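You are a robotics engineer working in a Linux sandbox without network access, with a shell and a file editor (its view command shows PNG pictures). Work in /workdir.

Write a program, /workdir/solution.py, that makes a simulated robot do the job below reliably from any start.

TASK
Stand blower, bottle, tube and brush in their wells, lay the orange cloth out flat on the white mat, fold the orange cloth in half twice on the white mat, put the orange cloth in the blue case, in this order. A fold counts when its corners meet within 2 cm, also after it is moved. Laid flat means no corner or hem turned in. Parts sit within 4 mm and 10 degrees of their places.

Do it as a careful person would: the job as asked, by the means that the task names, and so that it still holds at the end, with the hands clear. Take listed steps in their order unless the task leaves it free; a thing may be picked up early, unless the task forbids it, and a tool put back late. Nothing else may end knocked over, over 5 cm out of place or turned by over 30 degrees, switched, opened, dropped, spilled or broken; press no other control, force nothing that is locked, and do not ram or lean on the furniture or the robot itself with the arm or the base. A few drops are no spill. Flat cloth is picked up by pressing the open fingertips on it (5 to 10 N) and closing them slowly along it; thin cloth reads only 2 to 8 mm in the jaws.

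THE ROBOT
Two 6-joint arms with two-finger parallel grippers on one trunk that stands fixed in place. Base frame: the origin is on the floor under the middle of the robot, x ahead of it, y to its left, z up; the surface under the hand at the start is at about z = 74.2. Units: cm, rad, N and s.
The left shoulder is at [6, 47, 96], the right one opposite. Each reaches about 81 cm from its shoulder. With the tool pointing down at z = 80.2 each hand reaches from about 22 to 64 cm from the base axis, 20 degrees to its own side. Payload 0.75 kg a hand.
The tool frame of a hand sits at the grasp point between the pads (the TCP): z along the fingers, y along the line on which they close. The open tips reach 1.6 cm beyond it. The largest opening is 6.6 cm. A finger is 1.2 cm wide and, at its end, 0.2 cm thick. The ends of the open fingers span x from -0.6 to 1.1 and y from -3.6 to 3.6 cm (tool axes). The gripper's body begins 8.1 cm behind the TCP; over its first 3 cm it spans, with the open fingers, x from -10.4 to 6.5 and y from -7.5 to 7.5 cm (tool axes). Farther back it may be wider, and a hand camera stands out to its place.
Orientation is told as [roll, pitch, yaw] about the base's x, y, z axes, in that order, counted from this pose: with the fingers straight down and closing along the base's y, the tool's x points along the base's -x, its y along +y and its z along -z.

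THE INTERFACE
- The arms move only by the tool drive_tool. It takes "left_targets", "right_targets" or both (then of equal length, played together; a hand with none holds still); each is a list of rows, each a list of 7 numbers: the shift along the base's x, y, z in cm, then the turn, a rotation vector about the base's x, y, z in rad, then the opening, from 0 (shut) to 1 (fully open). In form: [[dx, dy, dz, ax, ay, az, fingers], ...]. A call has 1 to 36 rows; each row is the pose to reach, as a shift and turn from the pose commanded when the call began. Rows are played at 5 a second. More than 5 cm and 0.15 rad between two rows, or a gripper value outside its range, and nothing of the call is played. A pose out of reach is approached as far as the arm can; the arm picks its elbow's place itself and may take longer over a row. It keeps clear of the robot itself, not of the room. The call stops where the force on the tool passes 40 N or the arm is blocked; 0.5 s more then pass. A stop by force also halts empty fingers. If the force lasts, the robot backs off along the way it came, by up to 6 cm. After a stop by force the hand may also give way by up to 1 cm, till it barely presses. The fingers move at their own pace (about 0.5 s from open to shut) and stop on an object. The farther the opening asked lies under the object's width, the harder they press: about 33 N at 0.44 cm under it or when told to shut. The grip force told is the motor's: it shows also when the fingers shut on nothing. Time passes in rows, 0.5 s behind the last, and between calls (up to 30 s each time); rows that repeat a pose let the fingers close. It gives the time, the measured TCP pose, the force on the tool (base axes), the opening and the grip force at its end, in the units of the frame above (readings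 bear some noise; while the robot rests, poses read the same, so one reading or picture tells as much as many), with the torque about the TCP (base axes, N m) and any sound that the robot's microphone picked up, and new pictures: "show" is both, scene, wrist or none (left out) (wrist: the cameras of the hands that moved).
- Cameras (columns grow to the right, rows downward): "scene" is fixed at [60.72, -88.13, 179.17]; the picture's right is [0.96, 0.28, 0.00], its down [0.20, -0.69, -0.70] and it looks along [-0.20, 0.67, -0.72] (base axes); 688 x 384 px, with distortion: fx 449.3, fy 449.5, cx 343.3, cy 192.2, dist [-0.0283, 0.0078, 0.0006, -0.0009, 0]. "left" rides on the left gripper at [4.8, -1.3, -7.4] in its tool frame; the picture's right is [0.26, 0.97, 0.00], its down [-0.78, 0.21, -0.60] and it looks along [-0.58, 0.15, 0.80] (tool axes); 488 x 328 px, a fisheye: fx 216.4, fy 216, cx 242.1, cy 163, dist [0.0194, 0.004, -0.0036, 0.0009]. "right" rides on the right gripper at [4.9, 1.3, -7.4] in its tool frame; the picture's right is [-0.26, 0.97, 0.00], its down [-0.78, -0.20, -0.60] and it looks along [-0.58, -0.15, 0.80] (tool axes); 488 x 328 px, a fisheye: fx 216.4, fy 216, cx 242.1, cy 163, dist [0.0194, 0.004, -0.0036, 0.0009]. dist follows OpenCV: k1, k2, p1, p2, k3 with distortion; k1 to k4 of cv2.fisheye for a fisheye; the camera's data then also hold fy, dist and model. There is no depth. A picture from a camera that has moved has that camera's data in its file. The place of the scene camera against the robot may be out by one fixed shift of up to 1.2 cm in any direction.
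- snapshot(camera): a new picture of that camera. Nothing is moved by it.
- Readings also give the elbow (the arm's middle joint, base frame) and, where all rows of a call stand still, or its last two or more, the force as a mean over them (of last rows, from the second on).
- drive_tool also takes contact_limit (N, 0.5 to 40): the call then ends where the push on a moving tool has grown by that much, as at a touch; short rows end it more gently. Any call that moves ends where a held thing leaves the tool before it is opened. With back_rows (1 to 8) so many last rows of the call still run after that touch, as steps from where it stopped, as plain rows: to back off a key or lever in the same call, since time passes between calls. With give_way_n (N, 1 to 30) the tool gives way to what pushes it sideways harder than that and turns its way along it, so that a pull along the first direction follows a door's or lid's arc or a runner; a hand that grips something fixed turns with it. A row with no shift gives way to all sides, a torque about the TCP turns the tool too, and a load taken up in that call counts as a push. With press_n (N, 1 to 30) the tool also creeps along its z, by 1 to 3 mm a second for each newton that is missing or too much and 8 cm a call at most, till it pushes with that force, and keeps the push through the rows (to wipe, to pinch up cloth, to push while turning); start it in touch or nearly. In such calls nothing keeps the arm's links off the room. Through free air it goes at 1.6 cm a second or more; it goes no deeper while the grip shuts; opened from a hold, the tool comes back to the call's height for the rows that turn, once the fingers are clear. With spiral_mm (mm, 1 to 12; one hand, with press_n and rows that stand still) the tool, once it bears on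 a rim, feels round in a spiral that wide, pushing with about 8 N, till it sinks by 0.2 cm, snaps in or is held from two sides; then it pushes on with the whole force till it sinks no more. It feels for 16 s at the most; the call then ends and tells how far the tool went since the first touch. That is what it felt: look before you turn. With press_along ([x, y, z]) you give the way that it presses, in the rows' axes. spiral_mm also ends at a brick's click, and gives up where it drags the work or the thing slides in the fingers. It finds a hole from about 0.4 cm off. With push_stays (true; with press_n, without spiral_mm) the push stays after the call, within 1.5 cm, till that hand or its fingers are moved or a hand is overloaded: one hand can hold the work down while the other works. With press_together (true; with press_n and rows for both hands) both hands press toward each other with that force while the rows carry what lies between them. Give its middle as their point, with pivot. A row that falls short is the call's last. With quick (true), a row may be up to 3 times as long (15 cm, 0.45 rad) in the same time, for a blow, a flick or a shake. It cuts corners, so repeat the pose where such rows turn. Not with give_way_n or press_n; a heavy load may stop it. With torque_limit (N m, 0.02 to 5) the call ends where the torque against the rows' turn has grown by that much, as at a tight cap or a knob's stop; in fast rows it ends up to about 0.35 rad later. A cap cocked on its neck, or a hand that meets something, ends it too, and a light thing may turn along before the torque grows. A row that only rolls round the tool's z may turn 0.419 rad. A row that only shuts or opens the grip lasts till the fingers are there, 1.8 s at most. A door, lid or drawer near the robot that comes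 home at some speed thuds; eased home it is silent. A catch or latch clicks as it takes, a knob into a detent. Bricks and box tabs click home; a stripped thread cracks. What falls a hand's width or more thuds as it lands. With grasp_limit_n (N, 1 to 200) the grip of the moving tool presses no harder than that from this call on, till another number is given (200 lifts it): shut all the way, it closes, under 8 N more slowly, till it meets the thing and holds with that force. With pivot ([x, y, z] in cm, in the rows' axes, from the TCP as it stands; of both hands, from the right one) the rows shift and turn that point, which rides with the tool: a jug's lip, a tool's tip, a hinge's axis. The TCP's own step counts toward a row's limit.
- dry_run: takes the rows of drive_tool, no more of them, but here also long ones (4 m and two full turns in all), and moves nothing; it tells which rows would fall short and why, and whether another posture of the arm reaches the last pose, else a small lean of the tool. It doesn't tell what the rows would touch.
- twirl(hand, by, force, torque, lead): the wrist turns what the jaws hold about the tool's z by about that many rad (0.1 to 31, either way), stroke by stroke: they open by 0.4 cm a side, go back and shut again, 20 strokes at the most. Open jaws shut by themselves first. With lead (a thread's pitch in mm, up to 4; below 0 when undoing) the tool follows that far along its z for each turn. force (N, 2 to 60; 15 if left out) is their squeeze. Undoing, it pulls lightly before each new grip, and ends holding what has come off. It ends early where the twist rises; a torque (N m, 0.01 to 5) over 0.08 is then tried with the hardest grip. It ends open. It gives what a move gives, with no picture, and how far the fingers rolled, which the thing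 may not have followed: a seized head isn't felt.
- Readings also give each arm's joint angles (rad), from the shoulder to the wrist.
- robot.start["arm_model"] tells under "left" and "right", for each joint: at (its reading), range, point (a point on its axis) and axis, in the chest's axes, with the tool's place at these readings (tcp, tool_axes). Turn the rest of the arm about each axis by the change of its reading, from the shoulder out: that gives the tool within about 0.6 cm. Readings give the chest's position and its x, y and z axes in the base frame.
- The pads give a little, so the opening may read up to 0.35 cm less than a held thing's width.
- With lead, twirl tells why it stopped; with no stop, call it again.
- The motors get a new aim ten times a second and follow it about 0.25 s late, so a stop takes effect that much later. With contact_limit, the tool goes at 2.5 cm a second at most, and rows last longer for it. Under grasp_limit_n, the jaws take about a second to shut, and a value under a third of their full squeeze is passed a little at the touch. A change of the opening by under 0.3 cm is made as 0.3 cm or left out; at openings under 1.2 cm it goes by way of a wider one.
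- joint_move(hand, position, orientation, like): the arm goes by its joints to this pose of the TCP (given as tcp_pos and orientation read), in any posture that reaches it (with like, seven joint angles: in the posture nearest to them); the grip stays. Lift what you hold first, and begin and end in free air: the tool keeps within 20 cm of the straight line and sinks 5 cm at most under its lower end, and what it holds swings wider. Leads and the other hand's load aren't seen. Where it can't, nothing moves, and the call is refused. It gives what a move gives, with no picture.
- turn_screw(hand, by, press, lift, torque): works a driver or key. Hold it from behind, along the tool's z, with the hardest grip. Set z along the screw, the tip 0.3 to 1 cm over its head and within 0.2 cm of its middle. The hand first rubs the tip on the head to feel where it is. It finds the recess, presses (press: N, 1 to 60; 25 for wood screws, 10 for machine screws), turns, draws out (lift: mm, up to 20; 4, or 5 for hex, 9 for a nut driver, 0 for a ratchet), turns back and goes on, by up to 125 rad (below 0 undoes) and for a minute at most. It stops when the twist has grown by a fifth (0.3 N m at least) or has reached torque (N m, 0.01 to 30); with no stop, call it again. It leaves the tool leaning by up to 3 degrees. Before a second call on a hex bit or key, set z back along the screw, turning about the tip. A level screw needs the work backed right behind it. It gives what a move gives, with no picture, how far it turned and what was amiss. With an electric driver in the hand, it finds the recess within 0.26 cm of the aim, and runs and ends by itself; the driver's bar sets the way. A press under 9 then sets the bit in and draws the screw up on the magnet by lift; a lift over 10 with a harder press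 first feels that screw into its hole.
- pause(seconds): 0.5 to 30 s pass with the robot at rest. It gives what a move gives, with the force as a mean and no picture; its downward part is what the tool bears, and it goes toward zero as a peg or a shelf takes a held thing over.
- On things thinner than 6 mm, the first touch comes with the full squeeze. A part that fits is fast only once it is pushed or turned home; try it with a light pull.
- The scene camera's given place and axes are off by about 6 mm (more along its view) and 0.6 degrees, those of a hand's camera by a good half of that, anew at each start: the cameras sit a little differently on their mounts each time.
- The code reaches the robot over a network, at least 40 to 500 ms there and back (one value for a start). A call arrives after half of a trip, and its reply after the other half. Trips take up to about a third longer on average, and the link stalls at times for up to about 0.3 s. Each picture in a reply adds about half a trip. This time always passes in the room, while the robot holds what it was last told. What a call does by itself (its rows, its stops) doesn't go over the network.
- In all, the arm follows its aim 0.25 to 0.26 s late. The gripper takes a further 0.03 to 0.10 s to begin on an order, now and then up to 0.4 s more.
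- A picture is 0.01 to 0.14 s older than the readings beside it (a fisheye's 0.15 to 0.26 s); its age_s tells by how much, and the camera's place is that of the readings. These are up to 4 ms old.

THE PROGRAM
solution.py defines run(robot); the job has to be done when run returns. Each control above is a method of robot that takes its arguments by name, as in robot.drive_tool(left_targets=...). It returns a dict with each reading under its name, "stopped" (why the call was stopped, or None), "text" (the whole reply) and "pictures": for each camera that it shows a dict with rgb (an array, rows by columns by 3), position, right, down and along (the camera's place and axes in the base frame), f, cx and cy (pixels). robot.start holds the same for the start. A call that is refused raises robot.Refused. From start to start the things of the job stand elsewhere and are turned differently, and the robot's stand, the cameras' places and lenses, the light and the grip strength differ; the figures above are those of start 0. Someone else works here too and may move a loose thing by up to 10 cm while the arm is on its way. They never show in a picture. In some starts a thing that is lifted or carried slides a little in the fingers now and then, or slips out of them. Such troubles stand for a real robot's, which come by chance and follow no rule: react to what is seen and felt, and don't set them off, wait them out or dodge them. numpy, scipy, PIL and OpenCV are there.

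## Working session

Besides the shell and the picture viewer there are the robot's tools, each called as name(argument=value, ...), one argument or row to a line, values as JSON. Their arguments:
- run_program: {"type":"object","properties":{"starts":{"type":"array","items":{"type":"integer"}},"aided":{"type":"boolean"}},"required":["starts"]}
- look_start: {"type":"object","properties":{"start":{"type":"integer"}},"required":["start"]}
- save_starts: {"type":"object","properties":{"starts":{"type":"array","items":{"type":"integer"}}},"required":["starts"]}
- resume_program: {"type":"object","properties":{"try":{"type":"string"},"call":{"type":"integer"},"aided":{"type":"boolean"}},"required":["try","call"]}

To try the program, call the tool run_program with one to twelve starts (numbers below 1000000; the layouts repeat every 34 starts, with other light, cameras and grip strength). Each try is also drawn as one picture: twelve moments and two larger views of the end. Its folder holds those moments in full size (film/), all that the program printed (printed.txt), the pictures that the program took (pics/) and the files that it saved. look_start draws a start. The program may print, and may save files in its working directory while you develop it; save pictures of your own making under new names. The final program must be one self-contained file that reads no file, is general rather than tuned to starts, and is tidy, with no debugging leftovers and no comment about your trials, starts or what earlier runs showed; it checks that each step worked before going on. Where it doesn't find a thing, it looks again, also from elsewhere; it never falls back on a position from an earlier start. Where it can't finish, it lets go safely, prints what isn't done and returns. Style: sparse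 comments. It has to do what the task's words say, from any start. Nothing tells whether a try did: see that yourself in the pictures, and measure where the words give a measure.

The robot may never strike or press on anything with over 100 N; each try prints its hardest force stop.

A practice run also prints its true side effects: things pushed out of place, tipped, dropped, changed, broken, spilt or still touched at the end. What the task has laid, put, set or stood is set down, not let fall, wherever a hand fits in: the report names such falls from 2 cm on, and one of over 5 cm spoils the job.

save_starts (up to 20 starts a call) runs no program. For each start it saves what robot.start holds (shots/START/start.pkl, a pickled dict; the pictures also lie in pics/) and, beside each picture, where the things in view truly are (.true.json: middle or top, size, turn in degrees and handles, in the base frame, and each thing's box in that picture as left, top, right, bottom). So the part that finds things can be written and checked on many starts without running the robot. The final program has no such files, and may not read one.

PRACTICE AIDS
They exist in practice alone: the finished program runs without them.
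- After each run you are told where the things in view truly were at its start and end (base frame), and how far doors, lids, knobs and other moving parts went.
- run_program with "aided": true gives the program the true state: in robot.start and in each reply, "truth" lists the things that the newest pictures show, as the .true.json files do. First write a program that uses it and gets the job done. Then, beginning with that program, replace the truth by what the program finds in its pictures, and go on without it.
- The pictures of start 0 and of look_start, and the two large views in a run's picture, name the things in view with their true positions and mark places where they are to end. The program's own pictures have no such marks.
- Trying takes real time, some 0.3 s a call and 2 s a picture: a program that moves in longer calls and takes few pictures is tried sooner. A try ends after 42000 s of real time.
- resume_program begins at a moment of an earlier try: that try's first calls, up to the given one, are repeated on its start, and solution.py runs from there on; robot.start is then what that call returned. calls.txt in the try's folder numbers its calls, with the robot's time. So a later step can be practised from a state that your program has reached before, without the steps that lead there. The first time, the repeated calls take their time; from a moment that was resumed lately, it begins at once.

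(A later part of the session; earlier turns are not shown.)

```bash
cd /workdir; sed -n 105,140p runs/285_start221/log.txt | cut -c1-260; sed -n 300,318p runs/285_start221/calls.txt | cut -c1-260; echo; sed -n 150,170p runs/285_start222/log.txt | cut -c1-260; sed -n 370,382p runs/285_start222/calls.txt | cut -c1-260
```

```text
  in well [0.6] [0.11 0.03 0.  ] T[0.13 0.05 0.03] 0
PACKED brush 411.8
CALL [261]
SEEN 0 421.4 area 177 True (0.2, 79.7) 0:0.00 1:0.59 2:0.41 3:0.00 4:0.01*3 5:0.42
   shape 0 [11.32 26.52  9.31 15.46] [1.05 2.66 0.96 2.04] 1.75 CALL [266]
   true mid [27.43 29.42] 0:(-2.7 -1.2 -0.1) 1:(4.3 -8.9 -0.1) 2:(-3.7 -3.2 2.9) 3:(2.2 13.2 -0.1) pairs [10.41 10.27 17.69 15.21  3.74 22.2 ] [] top 79.7
STEP spread_once
drape 5 1 [-10.52  41.2 ] -0.59 2.88
  down [-0.12 -0.04  0.15 74.13  8.  ]
  closing None [(0.35, 30.8)]
  pinched mid [27.33 29.82] 0:(-2.8 -0.9 -0.1) 1:(4.4 -9.3 -0.1) 2:(-4.1 -2.0 2.7) 3:(2.6 12.1 -0.2) pairs [11.06 11.55 15.88 14.08  3.28 21.48] [(0.38, 16.2)] top 79.7
SEEN 1 463.3 area 378 True (0.46, 77.3) 0:0.00 1:0.00*3 2:0.52 3:0.58 4:0.72*1
   shape 0 [ 8.09 30.49 23.13 33.07] [0.03 3.06 0.8  5.1 ] 2.84 CALL [284]
   true mid [33.28  7.47] 0:(0.0 6.6 0.1) 1:(-6.0 14.2 0.1) 2:(7.9 -3.7 2.0) 3:(-2.0 -17.0 0.1) pairs [ 9.68 22.74 16.69 23.68 13.12 31.46] [] top 77.3
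STEP spread_once
lay 3 2 0.59 False [0, 0] -0.26 1.0 0
  down [ 0.15 -0.   -0.18 74.41  7.9 ] [ 0.    0.   -0.07 74.37  9.2 ]
  closing None [(0.29, 15.1), (0.51, 22.1)]
  pinched mid [34.28  7.72] 0:(-0.5 6.2 0.1) 1:(-6.1 13.7 0.3) 2:(7.2 -4.0 2.1) 3:(-0.7 -16.0 0.1) pairs [ 9.36 22.21 14.51 22.2  12.94 30.19] [(0.29, 16.3), (0.54, 17.3)] top 77.8
   pull 10.02 10.02 4.0
   pull 10.62 10.69 0.95
   pull 11.22 11.06 7.2
   pull 11.82 11.47 9.15
SEEN 2 508.3 area 510 True (0.6, 76.9) 0:0.86*2 1:0.86 2:0.37 3:0.00 4:0.00
   shape 0 [20.11 27.98 16.36 28.97] [ 0.38 -0.05  0.49  2.9 ] 1.67 CALL [310]
   true mid [45.38  1.6 ] 0:(1.8 13.8 0.1) 1:(-1.9 11.9 0.1) 2:(-8.1 -12.9 0.1) 3:(8.1 -12.9 0.1) pairs [ 4.11 25.56 16.2  27.34 28.38 26.74] [] top 76.9
STEP spread_once
lay 0 1 0.51 False [3, 3] 1.56 -1.0 0
STOP 312 stopped in row 16 (right hand): the force on the tool passed its limit at 95 N (the readings are from after the stop); the commanded pose is now the measured one
  down [ 0.15 -0.52 -0.24 74.63  5.7 ] [ 0.14  0.25  0.09 74.55  5.8 ]
  down [-0.06  0.26 -0.01 74.6   5.9 ] [ 0.44  0.16  0.41 74.59  4.4 ]
  down [ 0.   -0.17  0.21 74.59  6.6 ] [-0.39 -0.11 -0.02 74.53  5.6 ]
  closing None [(0.22, 16.9), (0.38, 13.8)]
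  pinched mid [46.18  1.75] 0:(2.5 11.6 0.1) 1:(-2.9 10.7 0.1) 2:(-6.8 -11.5 0.0) 3:(7.1 -10.8 0.1) pairs [ 5.47 22.54 13.92 22.87 24.9  23.71] [(0.22, 17.4), (0.38, 14.2)] top 76.7
   pull 7.59 7.57 -5.1
   pull 8.19 8.08 -4.15
300 492.9 s drive_tool
301 494.6 s drive_tool
302 496.0 s drive_tool
303 498.9 s drive_tool
304 501.1 s drive_tool
305 505.8 s drive_tool
306 505.9 s snapshot
307 506.2 s snapshot
308 508.3 s drive_tool
309 508.5 s snapshot
310 508.7 s snapshot
311 512.8 s drive_tool
312 516.5 s drive_tool
313 519.4 s drive_tool
314 519.6 s snapshot
315 519.9 s snapshot
316 521.9 s drive_tool
317 523.2 s drive_tool
318 524.7 s drive_tool

STEP spread_once
drape 0 0 [-5.16 -9.38] 0.92 0.02
  down [ 0.14 -0.24 -0.35 74.43  7.5 ]
  closing None [(0.41, 11.2)]
  pinched mid [31.11 20.53] 0:(-8.9 14.7 -0.1) 1:(9.2 0.3 0.1) 2:(1.9 -17.8 0.1) 3:(-2.2 2.8 0.1) pairs [23.13 19.52 21.   13.66 34.25 11.67] [(0.36, 16.9)] top 76.5
SEEN 5 617.1 area 444 True (0.53, 76.3) 0:0.05 1:0.00 2:0.01 3:0.00 4:0.00*0
   shape 0 [21.89 14.28 20.66 40.46] [0.31 1.25 0.22 3.01] 1.29 CALL [364]
   true mid [30.24 14.16] 0:(-8.7 17.7 -0.1) 1:(7.0 -1.2 0.1) 2:(-2.1 -17.3 0.1) 3:(3.9 0.9 0.1) pairs [24.57 18.49 19.16 21.   35.62  3.74] [] top 76.3
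STEP spread_once
lay 2 0 0.03 False [0, 2] -0.47 1.0 0
  down [ 0.16  0.08 -0.25 74.28 11.  ] [ 0.18  0.1   0.31 74.25 10.  ]
  closing None [(0.2, 14.1), (1.3, 2.5)]
  pinched mid [30.84 14.23] 0:(-9.1 17.7 -0.1) 1:(5.9 -1.1 0.1) 2:(0.1 -17.4 0.1) 3:(3.2 0.8 0.1) pairs [24.05 17.3  18.46 20.9  36.29  3.3 ] [(0.2, 13.6), (0.32, 17.4)] top 77.5
   pull 10.18 10.13 6.2
   pull 10.78 10.51 9.8
STOP 379 stopped in row 5 (right hand): the force on the tool passed its limit at 40 N (the readings are from after the stop); the commanded pose is now the measured one
  draw stopped in row 5 (right hand): the force on the tool passed its limit at 40 N (the readings are from after the stop); the commanded pose is now the measured one [0.15, 0.32]
LOST Lost('the cloth has slipped') 
SEEN 6 666.1 area 347 True (0.42, 78.6) 0:0.36 1:0.66 2:0.55 3:0.00 4:0.00
   shape 0 [12.37 29.98 14.48 24.7 ] [0.97 0.45 1.02 1.74] 0.83 CALL [385]
   true mid [33.64 11.93] 0:(-0.6 16.8 0.1) 1:(-4.7 5.6 0.2) 2:(0.7 -10.4 0.2) 3:(4.7 -12.0 0.1) pairs [11.93 16.89  4.31 29.28 27.23 19.95] [] top 78.6
370 629.3 s drive_tool
371 631.7 s drive_tool
372 633.3 s pause
373 638.2 s drive_tool
374 640.1 s drive_tool
375 641.9 s drive_tool
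376 644.5 s drive_tool
377 646.3 s drive_tool
378 648.0 s drive_tool
379 649.6 s drive_tool
380 655.4 s drive_tool
381 657.0 s drive_tool
382 659.0 s drive_tool
```

```bash
cd /workdir; sed -n 1,60p runs/285_start214/log.txt | cut -c1-240; grep -n "def record" -A45 dev.py
```

```text
  case [ 41.77 -32.68   0.    -0.02] 1.0
locate blower [('blower', ([55.27, 32.49, 74.  ]), (1.0), (0.98)), ('bottle', ([56.79, 50.13, 74.  ]), (1.0), (0.73)), ('tube', ([58.93, 44.31, 74.  ]), (1.0), (0.9)), ('brush', ([51.5, 25.8, 74. ]), (1.0), (0.84))]
locate blower [('blower', ([55.24, 32.49, 74.  ]), (1.0), (1.94)), ('bottle', ([56.79, 50.13, 74.  ]), (1.0), (0.73)), ('tube', ([58.92, 44.31, 74.  ]), (1.0), (1.04)), ('brush', ([51.5 , 25.81, 74.  ]), (1.0), (1.65))]
blower left ((-1.3366760957502055), (0.0)) [31.83 -0.63 74.2 ] -1.07
  before [-0.02 -0.08  0.  ] 0.85 T[0.02 0.06 0.  ] 0
  around [-0.02  0.05  0.  ] [0.61] T[0.04 0.02 0.  ] 0 [0.09 0.08 1.32]
  closed 3.4 5.8 [ 0.34 -0.02  4.19] [ 0.  0. -1.]
  carry at 85.2 0 1.62 [31.83 -0.63 74.2 ]
  held 3.36 [0.47 0.54 0.67] 2 [-0.06  0.   -0.05] [-0.01  0.    0.  ] T[ 0.06 -0.03 -0.01] 0
  held 3.36 [0.59 0.56 0.68] 0 [0.09 0.01 0.02] [-0. -0.  0.] T[-0.03 -0.04 -0.07] 1
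  set [-0.06  0.13  0.03] [-1.8  5.7  5. ] 0.0 T[-0.1  0.2 -0. ] 0
blower way ((1.064582339773925), (0.0)) 95.8
  before [0.01 0.17 0.  ] 0.94 T[-0.05 -0.1  -0.  ] 0
  around [-0.07 -0.04  0.  ] [0.64] T[ 0.02 -0.07 -0.  ] 0 [0.09 0.3  1.71]
  closed 3.4 6.2 [0.4  0.14 4.34] [-0.01 -0.   -1.  ]
  carry at 80.0 0 3.0 [ 57.29 -24.23  74.38]
  held 3.36 [0.49 0.53 0.53] 0 [-0.03  0.02 -0.24] [ 0.01 -0.    0.  ] T[-0.04  0.1   0.  ] 0
  held 3.24 [0.55 0.62 0.7 ] 0 [0.02 0.08 0.14] [ 0.01 -0.   -0.  ] T[ 0.06  0.02 -0.34] 0
  case [ 41.78 -32.71   0.    -0.  ] 1.0
  held 3.24 [0.45 0.46 0.57] 0 [-0.08  0.07  0.19] [ 0.02 -0.    0.  ] T[ 0.08  0.02 -0.26] 0
  over [0.05 0.02 0.28] T[ 0.02  0.09 -0.3 ] 0 [-4.6 -1.9  1.1]
  in [-0.08 -0.   -1.14] [2.5 1.3 0.8]
  held 3.24 [0.39 0.42 0.48] 0 [0.15 0.09 0.07] [-0.01 -0.    0.  ] T[ 0.09  0.07 -0.32] 0
  held 3.24 [0.41 0.43 0.42] 0 [0.16 0.07 0.03] [-0.01 -0.    0.  ] T[ 0.08  0.02 -0.34] 0
  home [0.11 0.08 0.39] [-0.1 -0.7  3.9] T[0.17 0.12 0.  ] 0
  in well [0.76] [0.1  0.14 0.  ] T[0.07 0.12 0.  ] 0
PACKED blower 140.8
locate bottle [('bottle', ([56.76, 50.11, 74.  ]), (1.0), (0.83))]
locate bottle [('bottle', ([56.76, 50.12, 74.  ]), (1.0), (1.56)), ('tube', ([58.92, 44.3 , 74.  ]), (1.0), (1.2)), ('brush', ([51.47, 25.8 , 74.  ]), (1.0), (0.79))]
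bottle left ((-0.988670561293795), (0.0)) [31.83 -0.63 74.2 ] -1.07
  before [ 0.02 -0.01  0.  ] 0.77 T[-0.05 -0.04 -0.  ] 0
  around [-0.01 -0.01  0.  ] [0.64] T[-0.04 -0.03 -0.  ] 0 [ 0.05 -0.03  1.42]
  closed 3.28 15.0 [0.24 0.09 5.93] [ 0.   -0.01 -1.  ]
  carry at 85.2 0 1.62 [31.83 -0.63 74.2 ]
STOP 108 stopped in row 6 (left hand): the held thing left the tool; the commanded pose is now the measured one
LOST the bottle is not in the hand 169.2
locate bottle [('bottle', ([56.22, 50.36, 74.  ]), (1.0), (0.79))]
locate bottle [('bottle', ([56.22, 50.35, 74.  ]), (1.0), (1.57)), ('tube', ([58.93, 44.3 , 74.  ]), (1.0), (1.17)), ('brush', ([51.47, 25.79, 74.  ]), (1.0), (0.82))]
bottle left ((-0.38325511180259747), (0.0)) [31.83 -0.63 74.2 ] -1.07
  before [ 0.02 -0.02  0.  ] 0.78 T[-0.    0.04 -0.  ] 0
  around [-0.03  0.03  0.  ] [0.76] T[ 0.02  0.   -0.  ] 0 [-0.08 -0.03  1.24]
  closed 3.28 14.7 [-0.1   0.03  5.69] [ 0.01 -0.   -1.  ]
  carry at 79.2 14 1.75 [31.83 -0.63 74.2 ]
  held 3.28 [0.48 0.48 0.6 ] 0 [0.11 0.01 0.07] [-0.01 -0.   -0.  ] T[-0.14  0.03 -0.02] 0
  held 3.28 [0.18 0.56 0.6 ] 1 [ 0.03 -0.01  0.59] [0.01 0.   0.  ] T[-0.07  0.08 -0.44] 1
  set [-0.13 -0.05 -0.17] [-0.2  0.4  0. ] 0.0 T[-0.3  0.1  0.1] 1
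bottle way ((1.064134583809118), (0.0)) 214.8
  before [-0.09  0.16  0.  ] 0.73 T[ 0.02 -0.01 -0.  ] 0
  around [0.01 0.02 0.  ] [0.69] T[ 0.01 -0.03 -0.  ] 0 [0.08 0.25 1.54]
  closed 3.32 12.1 [ 0.39 -0.05  6.06] [-0.  0. -1.]
  carry at 84.5 14 2.04 [ 56.99 -30.03  74.4 ]
  held 3.32 [0.41 0.45 0.55] 0 [-0.01 -0.03  0.31] [-0.02 -0.    0.  ] T[-0.02  0.03  0.05] 1
  held 3.32 [0.51 0.51 0.61] 0 [-0.06 -0.03  0.26] [-0.01 -0.    0.  ] T[ 0.1  -0.11  0.06] 1
  case [ 41.77 -32.67   0.    -0.06] 1.0
  held 3.32 [0.54 0.53 0.56] 0 [-0.04 -0.04  0.28] [-0.01  0.    0.  ] T[ 0.09 -0.06  0.  ] 1
  over [-0.14  0.09  0.07] T[ 0.1  -0.03  0.06] 1 [1.9 1.1 1.5]
  in [ 0.02 -0.04 -0.95] [ 0.1 -0.3  0.6]
  held 3.32 [0.54 0.56 0.55] 0 [ 0.06 -0.04  0.32] [-0.03 -0.    0.  ] T[ 0.06 -0.05  0.06] 1
  held 3.32 [0.53 0.52 0.54] 0 [ 0.07 -0.03  0.28] [-0.03  0.    0.  ] T[-0.01  0.02  0.02] 1
  home [ 0.08 -0.02  0.11] [1.6 0.8 4.6] T[ 0.06 -0.03  0.06] 1
160:def record(cls,robot,body):
161-    c=cls(robot) if isinstance(cls,type) else cls; c0=Rig.look; shots=[]
162-    def look(self,arm):
163-        v=c0(self,arm); v.truth=self.reading.get('truth'); v.t=self.reading['t']; shots.append(v); return v
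164-    Rig.look=look
165-    call0=Rig.call; n=[0]
166-    def call(self,tool,**k):
167-        r=call0(self,tool,**k); n[0]+=1
168-        m=truth(self,'mat')
169-        if m and self.mat is not None and hasattr(self,'calibrated') and not hasattr(self,'off'): self.off=self.mat.centre-m['top']
170-        if r.get('stopped') and 'contact_limit' not in k: log('STOP',n[0],r['stopped'])
171-        return r
172-    Rig.call=call; Rig.ncalls=n
173-    f0=Rig.follow
174-    def follow(self,paths,*a,**k):
175-        if len(getattr(self,'packed',[]))==4:
176-            B=self.obstacles(); who=[f.name for f in traceback.extract_stack()[-5:-1]]
177-            if self.right in paths:
178-                g=min((norm((p+HAND_BALLS[:,:3]@R.T)[:,None]-B[:,:3])-HAND_BALLS[:,3:]-B[:,3]).min() for p,R in paths[self.right])
179-                if g<2: log('NEAR items',float(g),*who)
180-            N=len(next(iter(paths.values()))); P={a:paths.get(a,[a.pose]*N) for a in self.arms}
181-            g=min(arms_gap({a:P[a][i] for a in P}) for i in range(N))
182-            if g<.5: log('NEAR arms',float(g),*who)
183-        return f0(self,paths,*a,**k)
184-    Rig.follow=follow
185-    try: body(c)
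186-    except Exception as ex:
187-        log('FAILED',c.reading['t'],traceback.format_exc()[-600:]); print('FAILED',repr(ex))
188-    dump(shots,'shots')
189-def overlay(v,it,f,axis=UP,h=None,size=380):
190-    R=axes_about(axis); P,O,C=it.outline((v.p-f)@R); P=f+P@R.T; ok,px,n=v.edges(P,O@R.T,C,3); uv=v.project(P)
191-    m=(uv.max(0)+uv.min(0))/2; h=h or max(25,np.ptp(uv,axis=0).max()*.6); S=size/2/h
192-    im=cv2.warpAffine(v.rgb,np.array([[S,0,-S*(m[0]-h)],[0,S,-S*(m[1]-h)]],float),(size,size),flags=cv2.INTER_CUBIC)
193-    for u,o,p in zip(uv,ok,px):
194-        cv2.circle(im,tuple(map(int,(u-m+h)*S)),1,(0,0,255) if o else (255,0,0),-1)
195-        if o: cv2.circle(im,tuple(map(int,(p-m+h)*S)),1,(255,255,0),-1)
196-    return im
197-NOTES=[]
198-def note(c,o):
199-    t=truth(c,'cloth'); own=np.array(t['own_corners'])+getattr(c,'off',0) if t else None
200-    NOTES.append(dict(views=o.views,centre=o.centre,own=own,t=c.reading['t'],open=t and t['lies_open'],top=t and t['top_z'],mat=c.mat))
201-    dump(NOTES[-1],'note%02d'%(len(NOTES)-1))
202-    log('SEEN',len(NOTES)-1,c.reading['t'],'area',round(o.area),o.whole,t and (t['lies_open'],t['top_z']),
203-        ' '.join(f"{i}:{v.score:.2f}"+('*%d'%norm(own-v.point).argmin() if t and norm(own-v.point).min()<1.2 else '') for i,v in enumerate(o.vertices)))
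204-def draw_note(n,k=0,size=420,half=27,o=None,label=''):
205-    o=o or Outline(n['views'],n['centre']); g=Grid(o.centre,half,2*half/size); v=o.views[k]
```

```bash
cd /workdir; cat > t55.py <<'E'
from lib import *
import sys
np.set_printoptions(precision=2,suppress=True,linewidth=220)
d='runs/285_start221'
c=restore(Job,None,d+'/packed'); n=load(d+'/note02'); o=Outline(n['views'],n['centre'])
h=c.lay_plan(o,o.vertices[0],o.vertices[1])
for a,g in h.grips.items():
    p,R=a.raised(g.pose,10); aside=rot(0.4*a.side*UP); P=(a.shoulder+aside@(p-a.shoulder)+5*UP,aside@R)
    print(a.name,g.point,g.closing,'goal',p,R[:,2],R[:,0],a.inverse(p,R))
    for pose in a.sweep(c.home(a),P,np.linspace(0,1,9)): print('  ',pose[0],pose[1][:,2],pose[1][:,0],a.inverse(*pose),'room',c.room(pose,HAND_CROSS))
S=load(d+'/shots')
for v in S:
    if 508<v.t<521: print(v.t,v.tool[0],v.q)
E
python3 t55.py; grep -n "def room" -A14 src/d_items.py; sed -n 1,22p src/a_core.py; grep -n "STAND_X\|FAR_WALL" src/*.py | head -20
```

```text
left [40.21 -8.75 74.2 ] 0.7053422903590669 goal [39.94 -8.44 85.77] [ 0.26 -0.31 -0.91] [-0.59  0.7  -0.41] [ 1.05  0.91  0.84 -0.09  0.98  0.19]
   [ 31.02  37.99 102.  ] [ 0.  0. -1.] [-0.94  0.34  0.  ] [ 0.35 -0.3   2.02 -0.    1.43 -0.02] room 16.218093599377347
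   [ 35.15  35.35 100.6 ] [ 0.05 -0.01 -1.  ] [-0.93  0.35 -0.05] [ 0.39 -0.17  1.94 -0.01  1.32  0.  ] room 18.69519078191731
   [39.13 32.42 99.19] [ 0.1  -0.03 -0.99] [-0.93  0.37 -0.1 ] [ 0.43 -0.04  1.85 -0.02  1.23  0.03] room 20.62224107554384
   [42.93 29.2  97.79] [ 0.15 -0.05 -0.99] [-0.91  0.38 -0.16] [ 0.46  0.1   1.74 -0.03  1.16  0.06] room 17.307865375949945
   [46.55 25.71 96.38] [ 0.2  -0.07 -0.98] [-0.9   0.39 -0.21] [ 0.5   0.23  1.61 -0.04  1.1   0.09] room 14.197238130273448
   [49.96 21.94 94.98] [ 0.24 -0.09 -0.97] [-0.88  0.4  -0.26] [ 0.54  0.37  1.46 -0.05  1.06  0.11] room 11.300497800984914
   [53.16 17.92 93.58] [ 0.29 -0.12 -0.95] [-0.86  0.4  -0.31] [ 0.57  0.51  1.28 -0.06  1.04  0.14] room 8.627184221745644
   [56.12 13.65 92.17] [ 0.33 -0.15 -0.93] [-0.84  0.41 -0.36] [ 0.61  0.68  1.06 -0.08  1.05  0.16] room 6.1862543030157155
   [58.85  9.15 90.77] [ 0.36 -0.18 -0.91] [-0.82  0.41 -0.41] [ 0.65  0.88  0.74 -0.08  1.11  0.18] room 3.9861004136432
right [55.13 -8.89 74.2 ] 1.8566146404534396 goal [54.76 -9.12 85.82] [ 0.23  0.07 -0.97] [-0.93 -0.27 -0.24] [ 0.67  0.92  0.8  -0.04  1.21  0.4 ]
   [ 31.   -38.01 102.  ] [ 0.  0. -1.] [-0.94 -0.34  0.  ] [ 0.32 -0.31  2.02  0.06  1.43 -0.04] room 25.099999999999994
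   [ 35.25 -36.83 100.6 ] [ 0.03 -0.   -1.  ] [-0.96 -0.28 -0.03] [ 0.32 -0.17  1.94  0.05  1.35  0.02] room 23.486095228074433
   [ 39.52 -35.74  99.2 ] [ 0.06 -0.   -1.  ] [-0.97 -0.23 -0.06] [ 0.31 -0.04  1.84  0.04  1.29  0.08] room 19.792268478963564
   [ 43.82 -34.74  97.81] [ 0.09 -0.01 -1.  ] [-0.98 -0.17 -0.09] [0.31 0.1  1.73 0.03 1.24 0.13] room 15.800801639565428
   [ 48.15 -33.83  96.41] [ 0.12 -0.01 -0.99] [-0.99 -0.12 -0.12] [0.3  0.23 1.59 0.01 1.21 0.19] room 11.83117130065628
   [ 52.5  -33.01  95.01] [ 0.15 -0.01 -0.99] [-0.99 -0.06 -0.15] [ 0.29  0.37  1.43 -0.    1.2   0.24] room 7.883869394529128
   [ 56.87 -32.28  93.61] [ 0.18 -0.02 -0.98] [-0.98 -0.   -0.18] [ 0.29  0.52  1.25 -0.01  1.21  0.29] room 3.9546112712284582
   [ 61.26 -31.64  92.21] [ 0.21 -0.02 -0.98] [-0.98  0.05 -0.21] [ 0.28  0.68  1.01 -0.02  1.26  0.34] room -0.28932310635019576
   [ 65.67 -31.1   90.82] [ 0.24 -0.03 -0.97] [-0.97  0.11 -0.24] [ 0.27  0.9   0.67 -0.03  1.36  0.38] room -4.506617034465506
508.3 [ 49.03  21.85 104.81] [ 0.45  0.42  1.03  0.21  1.59 -1.14]
508.3 [ 48.97 -16.81 104.62] [ 0.51  0.53  0.87  0.27  1.63 -1.05]
519.4 [39.94 -7.95 87.91] [ 1.04  0.85  0.91 -0.1   0.95  0.2 ]
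519.4 [55.16 -9.4  86.31] [ 0.66  0.9   0.82 -0.03  1.19  0.33]
135:    def room(self, pose, shape=HAND_CORNERS):
136-        """How far the hand's body keeps from the table, the case, the walls and the robot's stand."""
137-        corners = pose[0] + shape @ pose[1].T
138-        x, y = self.mat.local(corners).T
139-        below = np.where(self.case.gap(corners) < 5, Case.RIM - 1.5, TABLE_Z) if self.case else Case.RIM
140-        stand = np.maximum(corners[:, 0] - STAND_X, corners[:, 2] - STAND_Z)
141-        return min(FAR_WALL - x.max(), SIDE_WALL - y.max(), np.min(corners[:, 2] - below), stand.min())
142-
143-    def obstacles(self, but=None):
144-        return np.vstack([self.heap] + [item.spheres() for item in self.items if item is not but and item.foot is not None])
145-
146-    @staticmethod
147-    def opening_for(item):
148-        return min(FULL_OPEN, item.width + 2.2)
149-
"""Packs a cleaning kit: four items into their wells, then a cloth, spread and folded twice, into the case."""
import contextlib
import copy
import itertools

import cv2
import numpy as np
from scipy import ndimage, optimize
from scipy.spatial.transform import Rotation

TABLE_Z, MAT_Z = 74.0, 74.2
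MAT_HALF = 19.5
NEAR_EDGE, FAR_WALL, SIDE_WALL = -23.5, 31.5, 61.5  # the table's bounds, from the middle of the mat
STAND_X, STAND_Z = 18.0, 83.4  # the front edge of the plate that carries the arms
UP = np.array([0.0, 0.0, 1.0])
TOOL_DOWN = np.diag([-1.0, 1.0, -1.0])
JOINTS = [0, 1, 3, 4, 5, 6]
FULL_OPEN = 6.6
HAND_LENGTH, EASY_REACH = 21.6, 57.5
TIP = np.array([0.26, 0.0, 1.6])


src/a_core.py:13:NEAR_EDGE, FAR_WALL, SIDE_WALL = -23.5, 31.5, 61.5  # the table's bounds, from the middle of the mat
src/a_core.py:14:STAND_X, STAND_Z = 18.0, 83.4  # the front edge of the plate that carries the arms
src/a_core.py:247:        return (x > NEAR_EDGE + margin) & (x < FAR_WALL - margin) & (np.abs(y) < SIDE_WALL - margin)
src/d_items.py:140:        stand = np.maximum(corners[:, 0] - STAND_X, corners[:, 2] - STAND_Z)
src/d_items.py:141:        return min(FAR_WALL - x.max(), SIDE_WALL - y.max(), np.min(corners[:, 2] - below), stand.min())
src/f_cloth.py:370:        near, far = max(STAND_X + 4.5 - self.mat.centre[0], -28), min(66.5 - self.mat.centre[0], FAR_WALL - 9)
src/g_fold.py:44:        first, end = (self.left.tip + self.right.tip) / 2, np.array([max(STAND_X + 22, self.mat.centre[0] - 12), -2.5, MAT_Z])
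```

```bash
cd /workdir; grep -n "^def \|^class " dev.py | tr '\n' ';'; grep -l "class Fake\|class Dry\|class Ghost" *.py; grep -n "def restore" -A16 dev.py; grep -h "NEAR" runs/28[45]*/log.txt | awk '{k=$2" "$4" "$5" "$6" "$7; n[k]++; if(!(k in m)||$3<m[k])m[k]=$3} END{for(k in n)print n[k],m[k],k}' | sort -k3
```

```text
5:def state_of(c):;9:class U(pickle.Unpickler):;12:def plain(o):;17:def unplain(o):;25:def dump(o,name): pickle.dump(plain(o),open(name+'.pkl','wb'));26:def load(name): return unplain(pickle.load(open(name if name.endswith('.pkl') else name+'.pkl','rb')));27:def checkpoint(c,name):;29:def restore(cls,robot,name):;41:def truth(c,name):;43:def sheet(ims,name,cols=3,scale=1):;52:def log(*a):;54:def ct(c):;57:class Exp:;73:def pinch(c,goals,width=4.0,force=4,z=MAT_Z,hover=6,rows=6):;87:def held(c,x,z,half,turn,y=0):;90:def run2(c,*ws,**k): return c.trace({a:[w[a] for w in ws] for a in c.arms},**k);91:def forces(c): return c.reading['left_contact_force'],c.reading['right_contact_force'];92:def lay(e,near=-15.5):;106:def reach_pinch(c,a,p,yaw):;110:def pinch2(c,goals,force=4,z=MAT_Z,rows=7,keep=1.0):;131:def overview(e,tag=''):;134:def slope(a): return np.degrees(a.pose[1][2,1]);135:def press(c,arms,rows,force):;137:def pinch3(c,a,p,cl,w,force=4,bias=0,fix=True,rows=7):;152:def unpinch(c,a,w,force=3):;155:def tr(c,item,foot):;160:def record(cls,robot,body):;189:def overlay(v,it,f,axis=UP,h=None,size=380):;198:def note(c,o):;204:def draw_note(n,k=0,size=420,half=27,o=None,label=''):;216:def snap(c,tag,*arms):;224:def HOOK(*a): pass;225:def zoom(c,tag,p,half=60):;229:def lay_exp(robot,variants,far=1,name='029_start3'):;246:def pairs(c):;249:def seen(c,h=37):;251:def trial(c,arm,point,closing,w,press,rows=6,drift=np.zeros(3),squeeze=200,lift=3,tag='',lean=np.zeros(3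),undo=True):;264:def close(c,arm,p,tag,swings=(0,),h=13):;271:def stroke(c,lines,press=2,closing=None,w=0.0,rate=.6):;282:def corners_log(c,tag):;284:def cc(c):;286:def eye(c,arm,p,yaw,dist=9,h=3.5,lean=.75):;289:def edge_trial(c,arm,edge,inward,f,slope,press=5,gap=1.0,lift=7,flip=False,lean=np.zeros(3),squeeze=200):;297:def prows(c,arm,poses,grips,press=None):;304:def finger_pose(point,R,sign,w):;307:def grip_trial(c,arm,kind,edge,inward,flip,idx,f=4,slope=.05,press=5,lift=7,push=3):;330:class Still:;332:def left_end(c): o=cc(c); return at_height([o[[1,2],0].max()+2,o[[1,2],1].max()],MAT_Z),np.array([0,-1,0.]),True,[1,2];333:def right_hem(c): o=cc(c); return at_height([o[[0,3],0].min(),o[[0,3],1].max()+2],MAT_Z),np.array([1,0,0.]),False,[0,3];334:def rel(c,tag):;338:def big(c,tag,arm):;340:def snap(c,tag,*arms):;345:def two(c,o,hem=2.0,fold=1.2,lean=.45,flip=0,end=1.0,press=9,back=.5,shift=0,low=2.0):;361:def one(c,o,hem=3.0,shift=0,press=9,top=16,end=-13.5,start=4):;372:def tiny(c,tag,arm,n=8):;374:def stages(c,arm,point,closing,w=6.5,press=9,rows=2,drift=0,marks=(5.5,4.5,3.5,2.5,1.3,0),slope=0,tag=''):;386:def popq():;390:def gather(c,arm,g,press,stop,rise,rows=5):;402:def topview(c,arm,p,tag,n=8):;405:def wide(c,tag,arm,n=6):;407:def snap(c,tag,*arms):;413:def side(c,arm,p,tag,yaw=-np.pi/2,n=6,dist=6,h=4):;418:def hands(c,tag,n=6):;422:def top(c,tag,h=37,half=20):;424:def glide(c,routes,grips=None,step=1.5,rest=1,**k):;433:def relu(c,tag,u):;437:def tell(c,tag):;441:def corner_note(c,view,grid,p):;447:def held_truly(c):;450:def near(c,tag,a):;454:def staged(c,G,press,sq,marks=(.65,.35,0),rows=3,arms=None):;465:def trail(a,F,g,w,way,pitch=0):;470:def corners_of(o):;476:def held_log(c):;479:def peek(c,arm,p,yaw,h=9,back=1.5,tag=''):;489:def rise_note(c,view,corner,rise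):;493:def close_note(c,o,folds):;t30.py
29:def restore(cls,robot,name):
30-    d,a,rd=load(name)
31-    c=object.__new__(cls); c.__dict__.update(d); c.robot=robot
32-    c.reading={**rd,**(robot.start if robot else {})}
33-    c.arms=[]
34-    for x in a:
35-        arm=object.__new__(Arm); arm.__dict__.update(x); arm.rig=c; arm.sightings=[]; arm.finger_edges=None; c.arms.append(arm)
36-    c.arms=tuple(c.arms); c.left,c.right=c.arms
37-    c.packed=[i for i in c.items if i.name in d.get('npacked',[p.name for p in d.get('packed',[])])]; c.holder=c.outline=None; c.pinches=np.zeros(4); c.cloth_state='x'
38-    if len(c.packed)==4: c.heap=c.heap[:0]
39-    if c.case and len(c.case.place)==3: c.case=Case(*c.case.place)
40-    return c
41-def truth(c,name):
42-    return next((t for t in c.reading.get('truth',[]) if name in t['name']),None)
43-def sheet(ims,name,cols=3,scale=1):
44-    ims=[np.nan_to_num(i).clip(0,255).astype(np.uint8) for i in ims]
45-    ims=[cv2.cvtColor(i,8) if i.ndim==2 else i for i in ims]
6 -0.01 arms body pack_cloth second_fold move
1 0.46 arms first_fold along draw trace
1 0.44 arms lay pinch touch_down move
27 0.15 arms second_fold take_end go move
1 0.48 arms spread_once lay hover move
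1 1.93 items lay pinch touch_down move
19 0.58 items spread_once lay lift_off move
1 1.66 items square_up shove touch_down move
```

```bash
cd /workdir; cat t30.py; sed -n '/^class ItemHands/,/def opening_for/p' src/d_items.py; sed -n 1,25p src/d_items.py
```

```text
import lib
from lib import *
for n in ('tell','near','wide','held_log','rel','snap'): setattr(lib,n,lambda *a,**k:None)
lib.log=lambda *a:None
class Fake(Outline):
    def __init__(s,m,yaw,a,b):
        s.centre=np.r_[m,MAT_Z]; s.Q=s.centre+np.array([[-a,-b,0],[a,-b,0],[a,b,0],[-a,b,0]])/2@rot(UP*yaw).T
    def quad(s): return s.Q
    corners=quad
    def is_folded(s,n): return s.sides().max()<20
    def depth(s,P): return np.min([cross(unit(b-a),P-a) for a,b in zip(s.Q,np.roll(s.Q,-1,0))],0)
    def moved_in(s,v): return False
def stand(p):
    B=p[0]+HAND_BALLS[:,:3]@p[1].T; return (np.hypot(np.maximum(B[:,0]-STAND_X,0),np.maximum(B[:,2]-STAND_Z,0))-HAND_BALLS[:,3]).min()
def mock(mx,my):
    c=restore(Job,None,'runs/116_start87/packed'); d=np.r_[mx,my,0]-at_height(c.mat.centre,0.)
    c.mat.centre=c.mat.centre+d; c.case=Case(*(c.case.place+[*d[:2],0,0])); c.stats={}; B=c.obstacles()+[*d,0]; c.obstacles=lambda *a:B
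    def setq(a,q):
        j=np.array(c.reading[a.name+'_joint angles']); j[JOINTS]=q; c.reading[a.name+'_joint angles']=j
    def follow(paths,grips=None,rest=1,**k):
        who=[f.name for f in traceback.extract_stack()[-6:-1] if f.name not in('move','go','trace','draw','<module>')][-1]
        for i in range(len(next(iter(paths.values())))):
            for a,p in paths.items():
                q0=a.q; q=a.rows([p[i]],[0])[1]; setq(a,q)
                st=dict(miss=-norm(a.pose[0]-p[i][0]),jump=-np.abs(q-q0).max(),q4=q[4],stand=stand(a.pose),items=hand_gap(a.pose,3,c.obstacles()),reach=EASY_REACH-a.reach(a.pose),roll=3.14-abs(q[5]))
                for n,v in st.items(): c.stats[n]=min(c.stats.get(n,(99,)),(round(float(v),2),a.name[0]+'.'+who))
            c.stats['arms']=min(c.stats.get('arms',(99,)),(round(float(arms_gap({a:a.pose for a in c.arms})),1),who))
    c.follow=follow; c.call=lambda *a,**k:{'stopped':None}; c.look=lambda a:None; c.land=lambda *a:None; c.scene=lambda:None
    def bear(rows,*a,**k): follow({a:[(a.pose[0]+s,a.pose[1]) for s,_ in r] for a,r in rows.items()})
    c.bear_down=bear; c.corner_near=lambda a,p,*x:p
    c.reading['left_opening']=c.reading['right_opening']=.5
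    return c
Case.guess=staticmethod(lambda *a:None)
if __name__=='__main__':
  for mx,my in ((38.5,6),(38.5,11),(43.5,6),(48.5,1)):
    c=mock(mx,my); print('MAT',mx,my,c.case.centre)
    def do(f,o):
        c.park(*c.arms); c.cloth_views(o.centre,32)
        c.stats={}; c.outline=o; c.cloth_at=o.centre
        try: f(o); print('  ',f.__name__,c.cloth_at[:2].round(1),*[f'{k}={v[0]}({v[1]})' for k,v in c.stats.items() if v[0]<dict(miss=-.1,jump=-.3,q4=.2,stand=2,items=3,reach=-.5,roll=.25,arms=1)[k]])
        except Trouble as e: print('  ',f.__name__,'FAIL',e,[f.name for f in traceback.extract_tb(e.__traceback__)])
    do(c.crease,Fake((40,4),0,29.6,14.6))
    do(c.slide,Fake((40,4),0,29.6,14.6))
    m=c.cloth_at[:2]
    for d,yaw in (((1.5,0),.13),((-1.5,0),-.12),((0,1.5),.13),((0,1.5),-.12),((0,-1.5),-.12),((0,0),0)): do(c.second_fold,Fake(m+d,yaw,29.6,13.6))
    o=Fake(c.cloth_at[:2],0,14.6,14.6)
    if norm(c.off_place(o))>1.2: do(c.slide,o)
    for m,yaw in ((c.cloth_at[:2],0),((43,4),.15),((47.5,4.2),-.15),((48.7,3),.15)): do(c.stow,Fake(m,yaw,14.6,14.6))
class ItemHands(Cell):
    """Finds the items, brings them over to the right hand by way of the mat and stands them in their wells."""

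    def __init__(self, robot):
        super().__init__(robot)
        self.items, self.packed = kit(), []
        self.case = None
        self.heap = np.zeros((0, 4))
        self.held = self.holder = None
        self.askew = False

    # -- looking

    def take_turn(self, arm):
        other = self.left if arm is self.right else self.right
        if norm(other.pose[0] - self.home(other)[0]) > 3:
            self.park(other)

    def rise(self, arm, z=89.0):
        if (height := z - arm.pose[0][2]) > 0.5:
            self.go(arm, arm.raised(arm.pose, height))

    def viewpoint(self, arm, target, height, swing=0.0, back=0.25, dip=0.42):
        """A pose from which the target shows well clear of the fingers, or None."""
        yaw = bearing(target - arm.shoulder) + swing
        for back in np.arange(back, max(back + 0.05, 1.6), 0.1):
            R = attitude(yaw, max(np.arctan(back) - dip, -0.15))
            pose = at_height(target - back * height * heading(yaw), TABLE_Z + height) - R @ arm.mount[0], R
            if arm.reaches(pose) and self.room(pose) > 1:
                return pose
        return None

    def look_at(self, arm, target, height=27.0, swing=0.0):
        pose = self.viewpoint(arm, target, height, swing)
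        if pose is None:
            return None
        self.take_turn(arm)
        self.rise(arm)
        self.go(arm, pose, grip=1.0, step=3.5, rest=2)
        return self.look(arm)

    def lookouts(self, last=None):
        """Pictures of the place where a thing was last, then of the whole table."""
        places = [] if last is None else [(last, 27, 0.5), (last, 27, -0.5)]
        places += [(self.mat.point(x, y), 36, swing) for x, y, swing in (
            (12, 34, 0), (8, 24, 0.6), (12, 44, -0.6), (-10, 40, 0), (0, 0, 0), (0, -30, 0), (15, -15, 0.5), (-12, -48, 0))]
        for target, height, swing in places:
            view = self.look_at(min(self.arms, key=lambda arm: norm(target - arm.shoulder) + 14 * arm.side), target, height, swing)
            if view:
                yield view

    def note_heap(self, view):
        grid = Grid(self.mat.point(0, 30), (24, 30), 1.0)
        cloth = ndimage.binary_opening(likeness(grid.draw(view, view.colours(), TABLE_Z + 2))[..., ORANGE] > 0.5, np.ones((4, 4)))
        if cloth.sum() > 60:
            xy = grid.xy[::2, ::2][cloth[::2, ::2]]
            self.heap = np.c_[at_height(xy, TABLE_Z + 2), np.ones(len(xy))]

    def ground(self, item, point):
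        """The height of what the item rests on at this point."""
        if self.case.gap(point) > 0:
            return self.mat.ground(point)
        on_foam = self.case.local(point)[0] > Case.HALF and norm((point - self.case.well(item))[:2]) > 1.2
        return Case.FOAM if on_foam else Case.FLOOR

    def find(self, item, views, fallen=False):
        return item.find(views, self.mat, self.ground, fallen or not item.upright)

    def locate(self, item, fallen=False):
        """Finds the item, and on the way the others that stand about."""
        views = []
        for view in self.lookouts(item.foot):
            views = views[-1:] + [view]
            self.note_heap(view)
            found = [other for other in self.items if other not in self.packed and self.find(other, views, fallen and other is item)]
            log("locate", item.name, [(o.name, o.foot, o.axis[2].round(1), round(o.share, 2)) for o in found])  #D
            if item in found and len(views) == 2:
                return
            fallen = fallen or (item.foot is not None and len(views) == 2)
        if fallen:
            raise Trouble(f"the {item.name} is nowhere to be seen")
        self.locate(item, True)

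    def see_case(self, view):
        """Keeps the case's place if the picture shows it well enough."""
        free = [item.name for item in self.items if item not in self.packed]
        fits = [self.case.matched(view, free or list(Case.WELLS))] if self.case else [(0.0, None)]
        if fits[0][0] < 0.6 and (guess := Case.guess(view, self.mat)):
            fits.append(guess.matched(view, free or list(Case.WELLS)))
        share, case = max(fits, key=lambda fit: fit[0])
        log("  case", case and case.place, round(share, 2))  #D
        if share < (0.6 if free else 0.4):
            return False
        self.place_case(case)
        return True

    def place_case(self, case):
        self.case = case
        for item in self.packed:
            item.foot = case.well(item)

    def locate_case(self):
        for height, swing in ((24, 0), (34, 0.6), (34, -0.6)):
            rough = self.case if self.case and not swing else Case.guess(self.scene(), self.mat)
            target = rough.point(Case.END - 3, 0, 0) if rough else self.mat.point(5, -30)
            view = self.look_at(self.right, target, height, swing)
            if view and self.see_case(view):
                return
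        raise Trouble("the case's wells are not to be seen")

    # -- planning

    def room(self, pose, shape=HAND_CORNERS):
        """How far the hand's body keeps from the table, the case, the walls and the robot's stand."""
        corners = pose[0] + shape @ pose[1].T
        x, y = self.mat.local(corners).T
        below = np.where(self.case.gap(corners) < 5, Case.RIM - 1.5, TABLE_Z) if self.case else Case.RIM
        stand = np.maximum(corners[:, 0] - STAND_X, corners[:, 2] - STAND_Z)
        return min(FAR_WALL - x.max(), SIDE_WALL - y.max(), np.min(corners[:, 2] - below), stand.min())

    def obstacles(self, but=None):
        return np.vstack([self.heap] + [item.spheres() for item in self.items if item is not but and item.foot is not None])

    @staticmethod
    def opening_for(item):


# ---------------------------------------------------------------- handling the items

PAD = np.array([0.26, 0.0, 0.6])
HAND_CORNERS = np.array([*itertools.product((-10.4, 6.5), (-7.5, 7.5), (-8.1, -12, -16, -20)), (7.5, 0, -6.5)])


class Lost(Trouble):
    """A thing is no longer where it was seen or held."""


def hand_gap(pose, opening, balls):
    """How near the hand comes to balls given as rows of (x, y, z, radius)."""
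    x, y, z = ((balls[:, :3] - pose[0]) @ pose[1]).T
    back, out = TIP[2] - z, np.abs(y) - opening / 2
    finger = np.max([np.abs(x - 0.26) - 0.5 - 0.3 * np.clip(back, 0, 6), -out, 0.9 * (out - 0.3 - 0.45 * np.maximum(back, 0)), -back], 0)
    body = np.max([x - 6.5, -10.4 - x, np.abs(y) - 7.5, z + 8.1], 0)
    camera = norm(np.c_[x - 5.2, y / 1.5, z + 8.5]) - 3
    return np.min(np.min([finger, body, camera], 0) - balls[:, 3], initial=9.0)


class ItemHands(Cell):
    """Finds the items, brings them over to the right hand by way of the mat and stands them in their wells."""
```

```bash
cd /workdir; nproc; free -g | head -2; ls -d runs/*/packed.pkl | wc -l; for d in runs/2[0-9][0-9]*; do [ -f $d/packed.pkl ] && echo -n "$(basename $d):$(ls $d/note*.pkl 2>/dev/null | wc -l) "; done; du -sh runs; df -h . | tail -1
```

```text
2
               total        used        free      shared  buff/cache   available
Mem:               3           0           2           0           1           3
88
246_start121:36 246_start122:36 246_start123:36 246_start124:15 246_start125:28 246_start126:22 246_start127:36 246_start129:36 246_start130:33 246_start131:15 267_start128:31 267_start132:13 267_start133:31 267_start134:24 267_start135:14 267_start136:14 267_start137:16 267_start138:19 267_start139:35 267_start145:44 267_start147:44 267_start154:40 284_start200:38 284_start201:13 284_start202:54 284_start203:21 284_start204:30 284_start205:14 284_start206:56 284_start207:15 284_start208:55 284_start209:23 284_start210:56 284_start211:13 285_start212:14 285_start213:64 285_start214:16 285_start215:16 285_start216:14 285_start217:21 285_start218:16 285_start219:53 285_start220:19 285_start221:16 285_start222:22 285_start223:22 16G	runs
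/dev/vda        252G   17G   65G  21% /
```

```bash
cd /workdir; grep -n "STEP first_fold" -B3 -A22 runs/285_start213/log.txt | cut -c1-250 | grep -v "  down\|closing" | head -90; cat t50.py
```

```text
243-RISE [-17.76 -14.99] 0.39 true [-0.04  0.29  0.8 ]
244-RISE [-17.52  14.15] 0.48 true [0.22 0.45 0.1 ]
245-  blunt [0.56 0.73 0.37 0.26]
246:STEP first_fold
249-  pinched mid [49.97  0.7 ] 0:(-12.7 15.1 0.1) 1:(-12.8 -14.3 0.8) 2:(12.4 -15.0 1.2) 3:(13.1 14.2 1.1) pairs [29.41 25.21 29.21 25.84 39.21 38.51] [(0.25, 15.3), (0.25, 15.6)] top 76.1
250-  middle 13.7 13.2
251-  middle 14.1 13.6
252-  hung     0:(3.0 24.3 4.5) 1:(-26.2 27.1 5.5) 2:(-26.4 24.3 5.0) 3:(2.4 23.7 4.5) max 29.4 [0.25, 0.25] R (-24.2 24.2 17.5) L (0.1 24.1 17.6) top 93.3 [61.7, -24.6]
253-  laid     0:(3.6 8.6 0.1) 1:(-25.9 9.1 0.2) 2:(-25.5 8.3 -1.9) 3:(3.3 7.5 0.1) max 29.5 [0.25, 0.25] R (-24.0 -3.9 0.9) L (0.1 -3.5 1.3) top 77.5 [61.7, -24.6]
254-SEEN 13 953.4 area 398 True (0.49, 75.6) 0:0.26 1:0.78 2:0.61*0 3:0.93*1
255-   shape 1 [28.8  13.63 28.74 13.84] [-0.44  0.06  0.48  0.39] 0.19 CALL [539]
256-   true mid [41.77  9.27] 0:(14.7 -0.1 0.1) 1:(-15.0 0.7 -0.1) 2:(-13.9 -0.2 -2.5) 3:(14.2 -0.5 0.1) pairs [29.71  2.79 28.22  0.64 28.72 29.23] [] top 75.6
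257-STEP crease
263-  HALF     0:(3.4 7.8 0.2) 1:(-25.8 8.6 -0.7) 2:(-24.6 7.8 -2.7) 3:(3.1 7.6 0.1) max 29.2 [6.61, 3.95] R (-0.4 -5.1 4.5) L (-22.1 36.8 26.5) top 75.2 [61.7, -24.6]
264-  creased 4
265-SEEN 14 1001.1 area 395 True (0.49, 75.2) 0:0.71 1:0.76 2:0.70*3 3:0.66
266-   shape 1 [27.16 14.17 27.9  14.52] [0.12 0.34 0.33 0.48] 0.19 CALL [567]
267-   true mid [41.79  9.25] 0:(14.4 -0.1 0.2) 1:(-14.8 0.7 -0.7) 2:(-13.6 -0.1 -2.7) 3:(14.1 -0.3 0.1) pairs [29.22  2.47 27.84  0.37 28.15 28.93] [] top 75.2
268-STEP spread_once
--
332-RISE [-17.77 -17.16] 0.43 true [ 0.17 -0.14  0.6 ]
333-RISE [-18.98  11.67] 0.12 true [0.28 0.23 0.1 ]
334-  blunt [0.33 0.33 0.11 0.35]
335:STEP first_fold
338-  pinched mid [49.07 -0.98] 0:(-13.1 14.2 0.1) 1:(-12.3 -15.1 0.7) 2:(13.2 -14.3 0.6) 3:(12.2 15.3 0.4) pairs [29.32 25.51 29.62 25.33 38.78 39.04] [(0.25, 15.2), (0.25, 15.4)] top 75.8
339-  middle 13.2 13.1
340-  middle 14.1 13.2
341-  hung     0:(2.3 25.2 4.6) 1:(-26.6 26.8 6.2) 2:(-26.6 24.9 4.8) 3:(2.6 24.2 4.7) max 29.4 [0.22, 0.25] R (-24.1 24.3 17.7) L (-0.0 24.3 17.7) top 93.2 [61.7, -24.6]
342-  laid     0:(3.1 8.6 0.2) 1:(-26.2 9.1 -0.2) 2:(-26.0 8.8 -1.0) 3:(3.6 7.3 0.1) max 29.9 [0.25, 0.25] R (-23.9 -3.8 1.2) L (0.1 -3.6 1.3) top 77.5 [61.7, -24.6]
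343-SEEN 21 1219.9 area 393 True (0.5, 75.5) 0:0.31 1:0.86 2:0.67*3 3:0.21*1
344-   shape 1 [27.35 13.72 28.47 14.27] [-0.17 -0.02  0.53  0.18] 0.3 CALL [696]
345-   true mid [41.54  9.57] 0:(14.5 -0.4 0.2) 1:(-14.8 0.8 -0.3) 2:(-14.6 0.5 -1.5) 3:(14.8 -1.0 0.1) pairs [29.33  1.25 29.48  0.68 29.16 29.66] [] top 75.5
346-STEP crease
351-  HALF     0:(3.3 7.9 0.3) 1:(-26.0 9.1 -0.3) 2:(-25.7 8.8 -1.6) 3:(3.6 7.4 0.1) max 29.7 [6.58, 4.0] R (0.9 -5.2 4.9) L (-22.2 36.9 26.6) top 75.2 [61.7, -24.6]
352-  creased 4
353-SEEN 22 1264.0 area 397 True (0.5, 75.2) 0:0.35 1:0.80 2:0.67*3 3:0.28*1
354-   shape 1 [27.25 14.01 28.25 14.62] [0.41 0.13 0.48 0.19] 0.22 CALL [723]
355-   true mid [41.57  9.6 ] 0:(14.5 -0.4 0.3) 1:(-14.8 0.8 -0.3) 2:(-14.5 0.5 -1.6) 3:(14.8 -0.9 0.1) pairs [29.33  1.37 29.38  0.62 29.08 29.65] [] top 75.2
356-STEP spread_once
357-lay 2 3 0.85 True [0, 0] -1.65 -1.0 0
--
593-RISE [-15.69 -16.76] 0.44 true [ 0.29 -0.14  0.7 ]
594-RISE [-17.12  12.07] 0.0 true [0.32 0.23 0.1 ]
595-  blunt [0.53 0.37 0.36 0.37]
596:STEP first_fold
599-  pinched mid [50.79 -0.38] 0:(-13.3 14.2 0.1) 1:(-11.9 -15.2 0.8) 2:(13.3 -14.0 0.6) 3:(12.0 15.1 0.9) pairs [29.44 25.23 29.13 25.33 38.77 38.59] [(0.25, 14.9), (0.25, 16.1)] top 75.8
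600-  middle 13.4 13.3
601-  middle 14.0 13.3
602-  hung     0:(2.5 24.1 4.0) 1:(-26.6 26.6 5.7) 2:(-26.1 23.7 4.3) 3:(2.4 23.2 4.5) max 29.3 [0.25, 0.25] R (-24.2 24.1 17.2) L (0.1 24.2 17.2) top 92.8 [61.7, -24.6]
603-  laid     0:(3.2 8.3 0.1) 1:(-26.2 8.2 -0.8) 2:(-25.7 8.0 -1.6) 3:(3.3 7.2 0.1) max 29.5 [0.25, 0.25] R (-24.1 -3.9 1.1) L (0.1 -3.7 1.5) top 77.5 [61.7, -24.6]
604-SEEN 45 2070.6 area 386 True (0.48, 75.7) 0:0.71 1:0.83 2:0.79*3 3:0.74
605-   shape 1 [26.93 14.06 27.74 14.14] [0.03 0.11 0.53 0.25] 0.27 CALL [1165]
606-   true mid [41.57  9.22] 0:(14.3 0.2 0.3) 1:(-14.6 0.5 -1.6) 2:(-14.2 0.1 -2.1) 3:(14.5 -0.7 0.1) pairs [28.96  0.75 28.8   0.94 28.6  29.17] [] top 75.7
607-STEP crease
611-  HALF     0:(3.0 8.2 0.2) 1:(-25.7 8.4 -1.7) 2:(-25.2 8.0 -2.2) 3:(3.3 7.3 0.1) max 29.1 [6.61, 4.0] R (-5.8 -5.1 4.5) L (-22.1 36.7 26.3) top 75.7 [61.7, -24.6]
612-  creased 3
613-SEEN 46 2104.7 area 387 True (0.49, 75.7) 0:0.90 1:0.59 2:0.77*3 3:0.89
614-   shape 1 [26.73 14.17 27.52 14.51] [0.16 0.44 0.48 0.21] 0.34 CALL [1185]
615-   true mid [41.62  9.27] 0:(14.1 0.2 0.2) 1:(-14.6 0.4 -1.7) 2:(-14.1 0.0 -2.2) 3:(14.4 -0.7 0.1) pairs [28.76  0.81 28.6   0.95 28.3  29.08] [] top 75.7
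616-STEP spread_once
617-lay 2 3 0.72 False [0, 0] -1.58 -1.0 0
from lib import *
import sys
ims=[]
for f in sys.argv[1:]:
    r,k=f.split(':'); n=load('runs/%s/note%02d'%(r.replace('_','_start'),int(k))); o=Outline(n['views'],n['centre'])
    v=n['views'][-1]; h=21 if o.area>300 else 12; g=Grid(o.centre,h,h/190); im=np.nan_to_num(g.draw(v,v.rgb.astype(np.float32),MAT_Z+.1)).clip(0,255)
    im=(im+2*(cv2.GaussianBlur(im,(0,0),1.5)-cv2.GaussianBlur(im,(0,0),14))).clip(0,255).astype(np.uint8)
    for q in n['own'] if n['own'] is not None else []: cv2.circle(im,tuple(int(x) for x in g.cell(q)[::-1]),3,(0,0,255),-1)
    im=cv2.resize(im[::-1,::-1].copy(),(380,380)); cv2.putText(im,f,(4,16),0,.55,(0,0,0),2); ims.append(im)
sheet(ims,'v/a.png',4,1)
```

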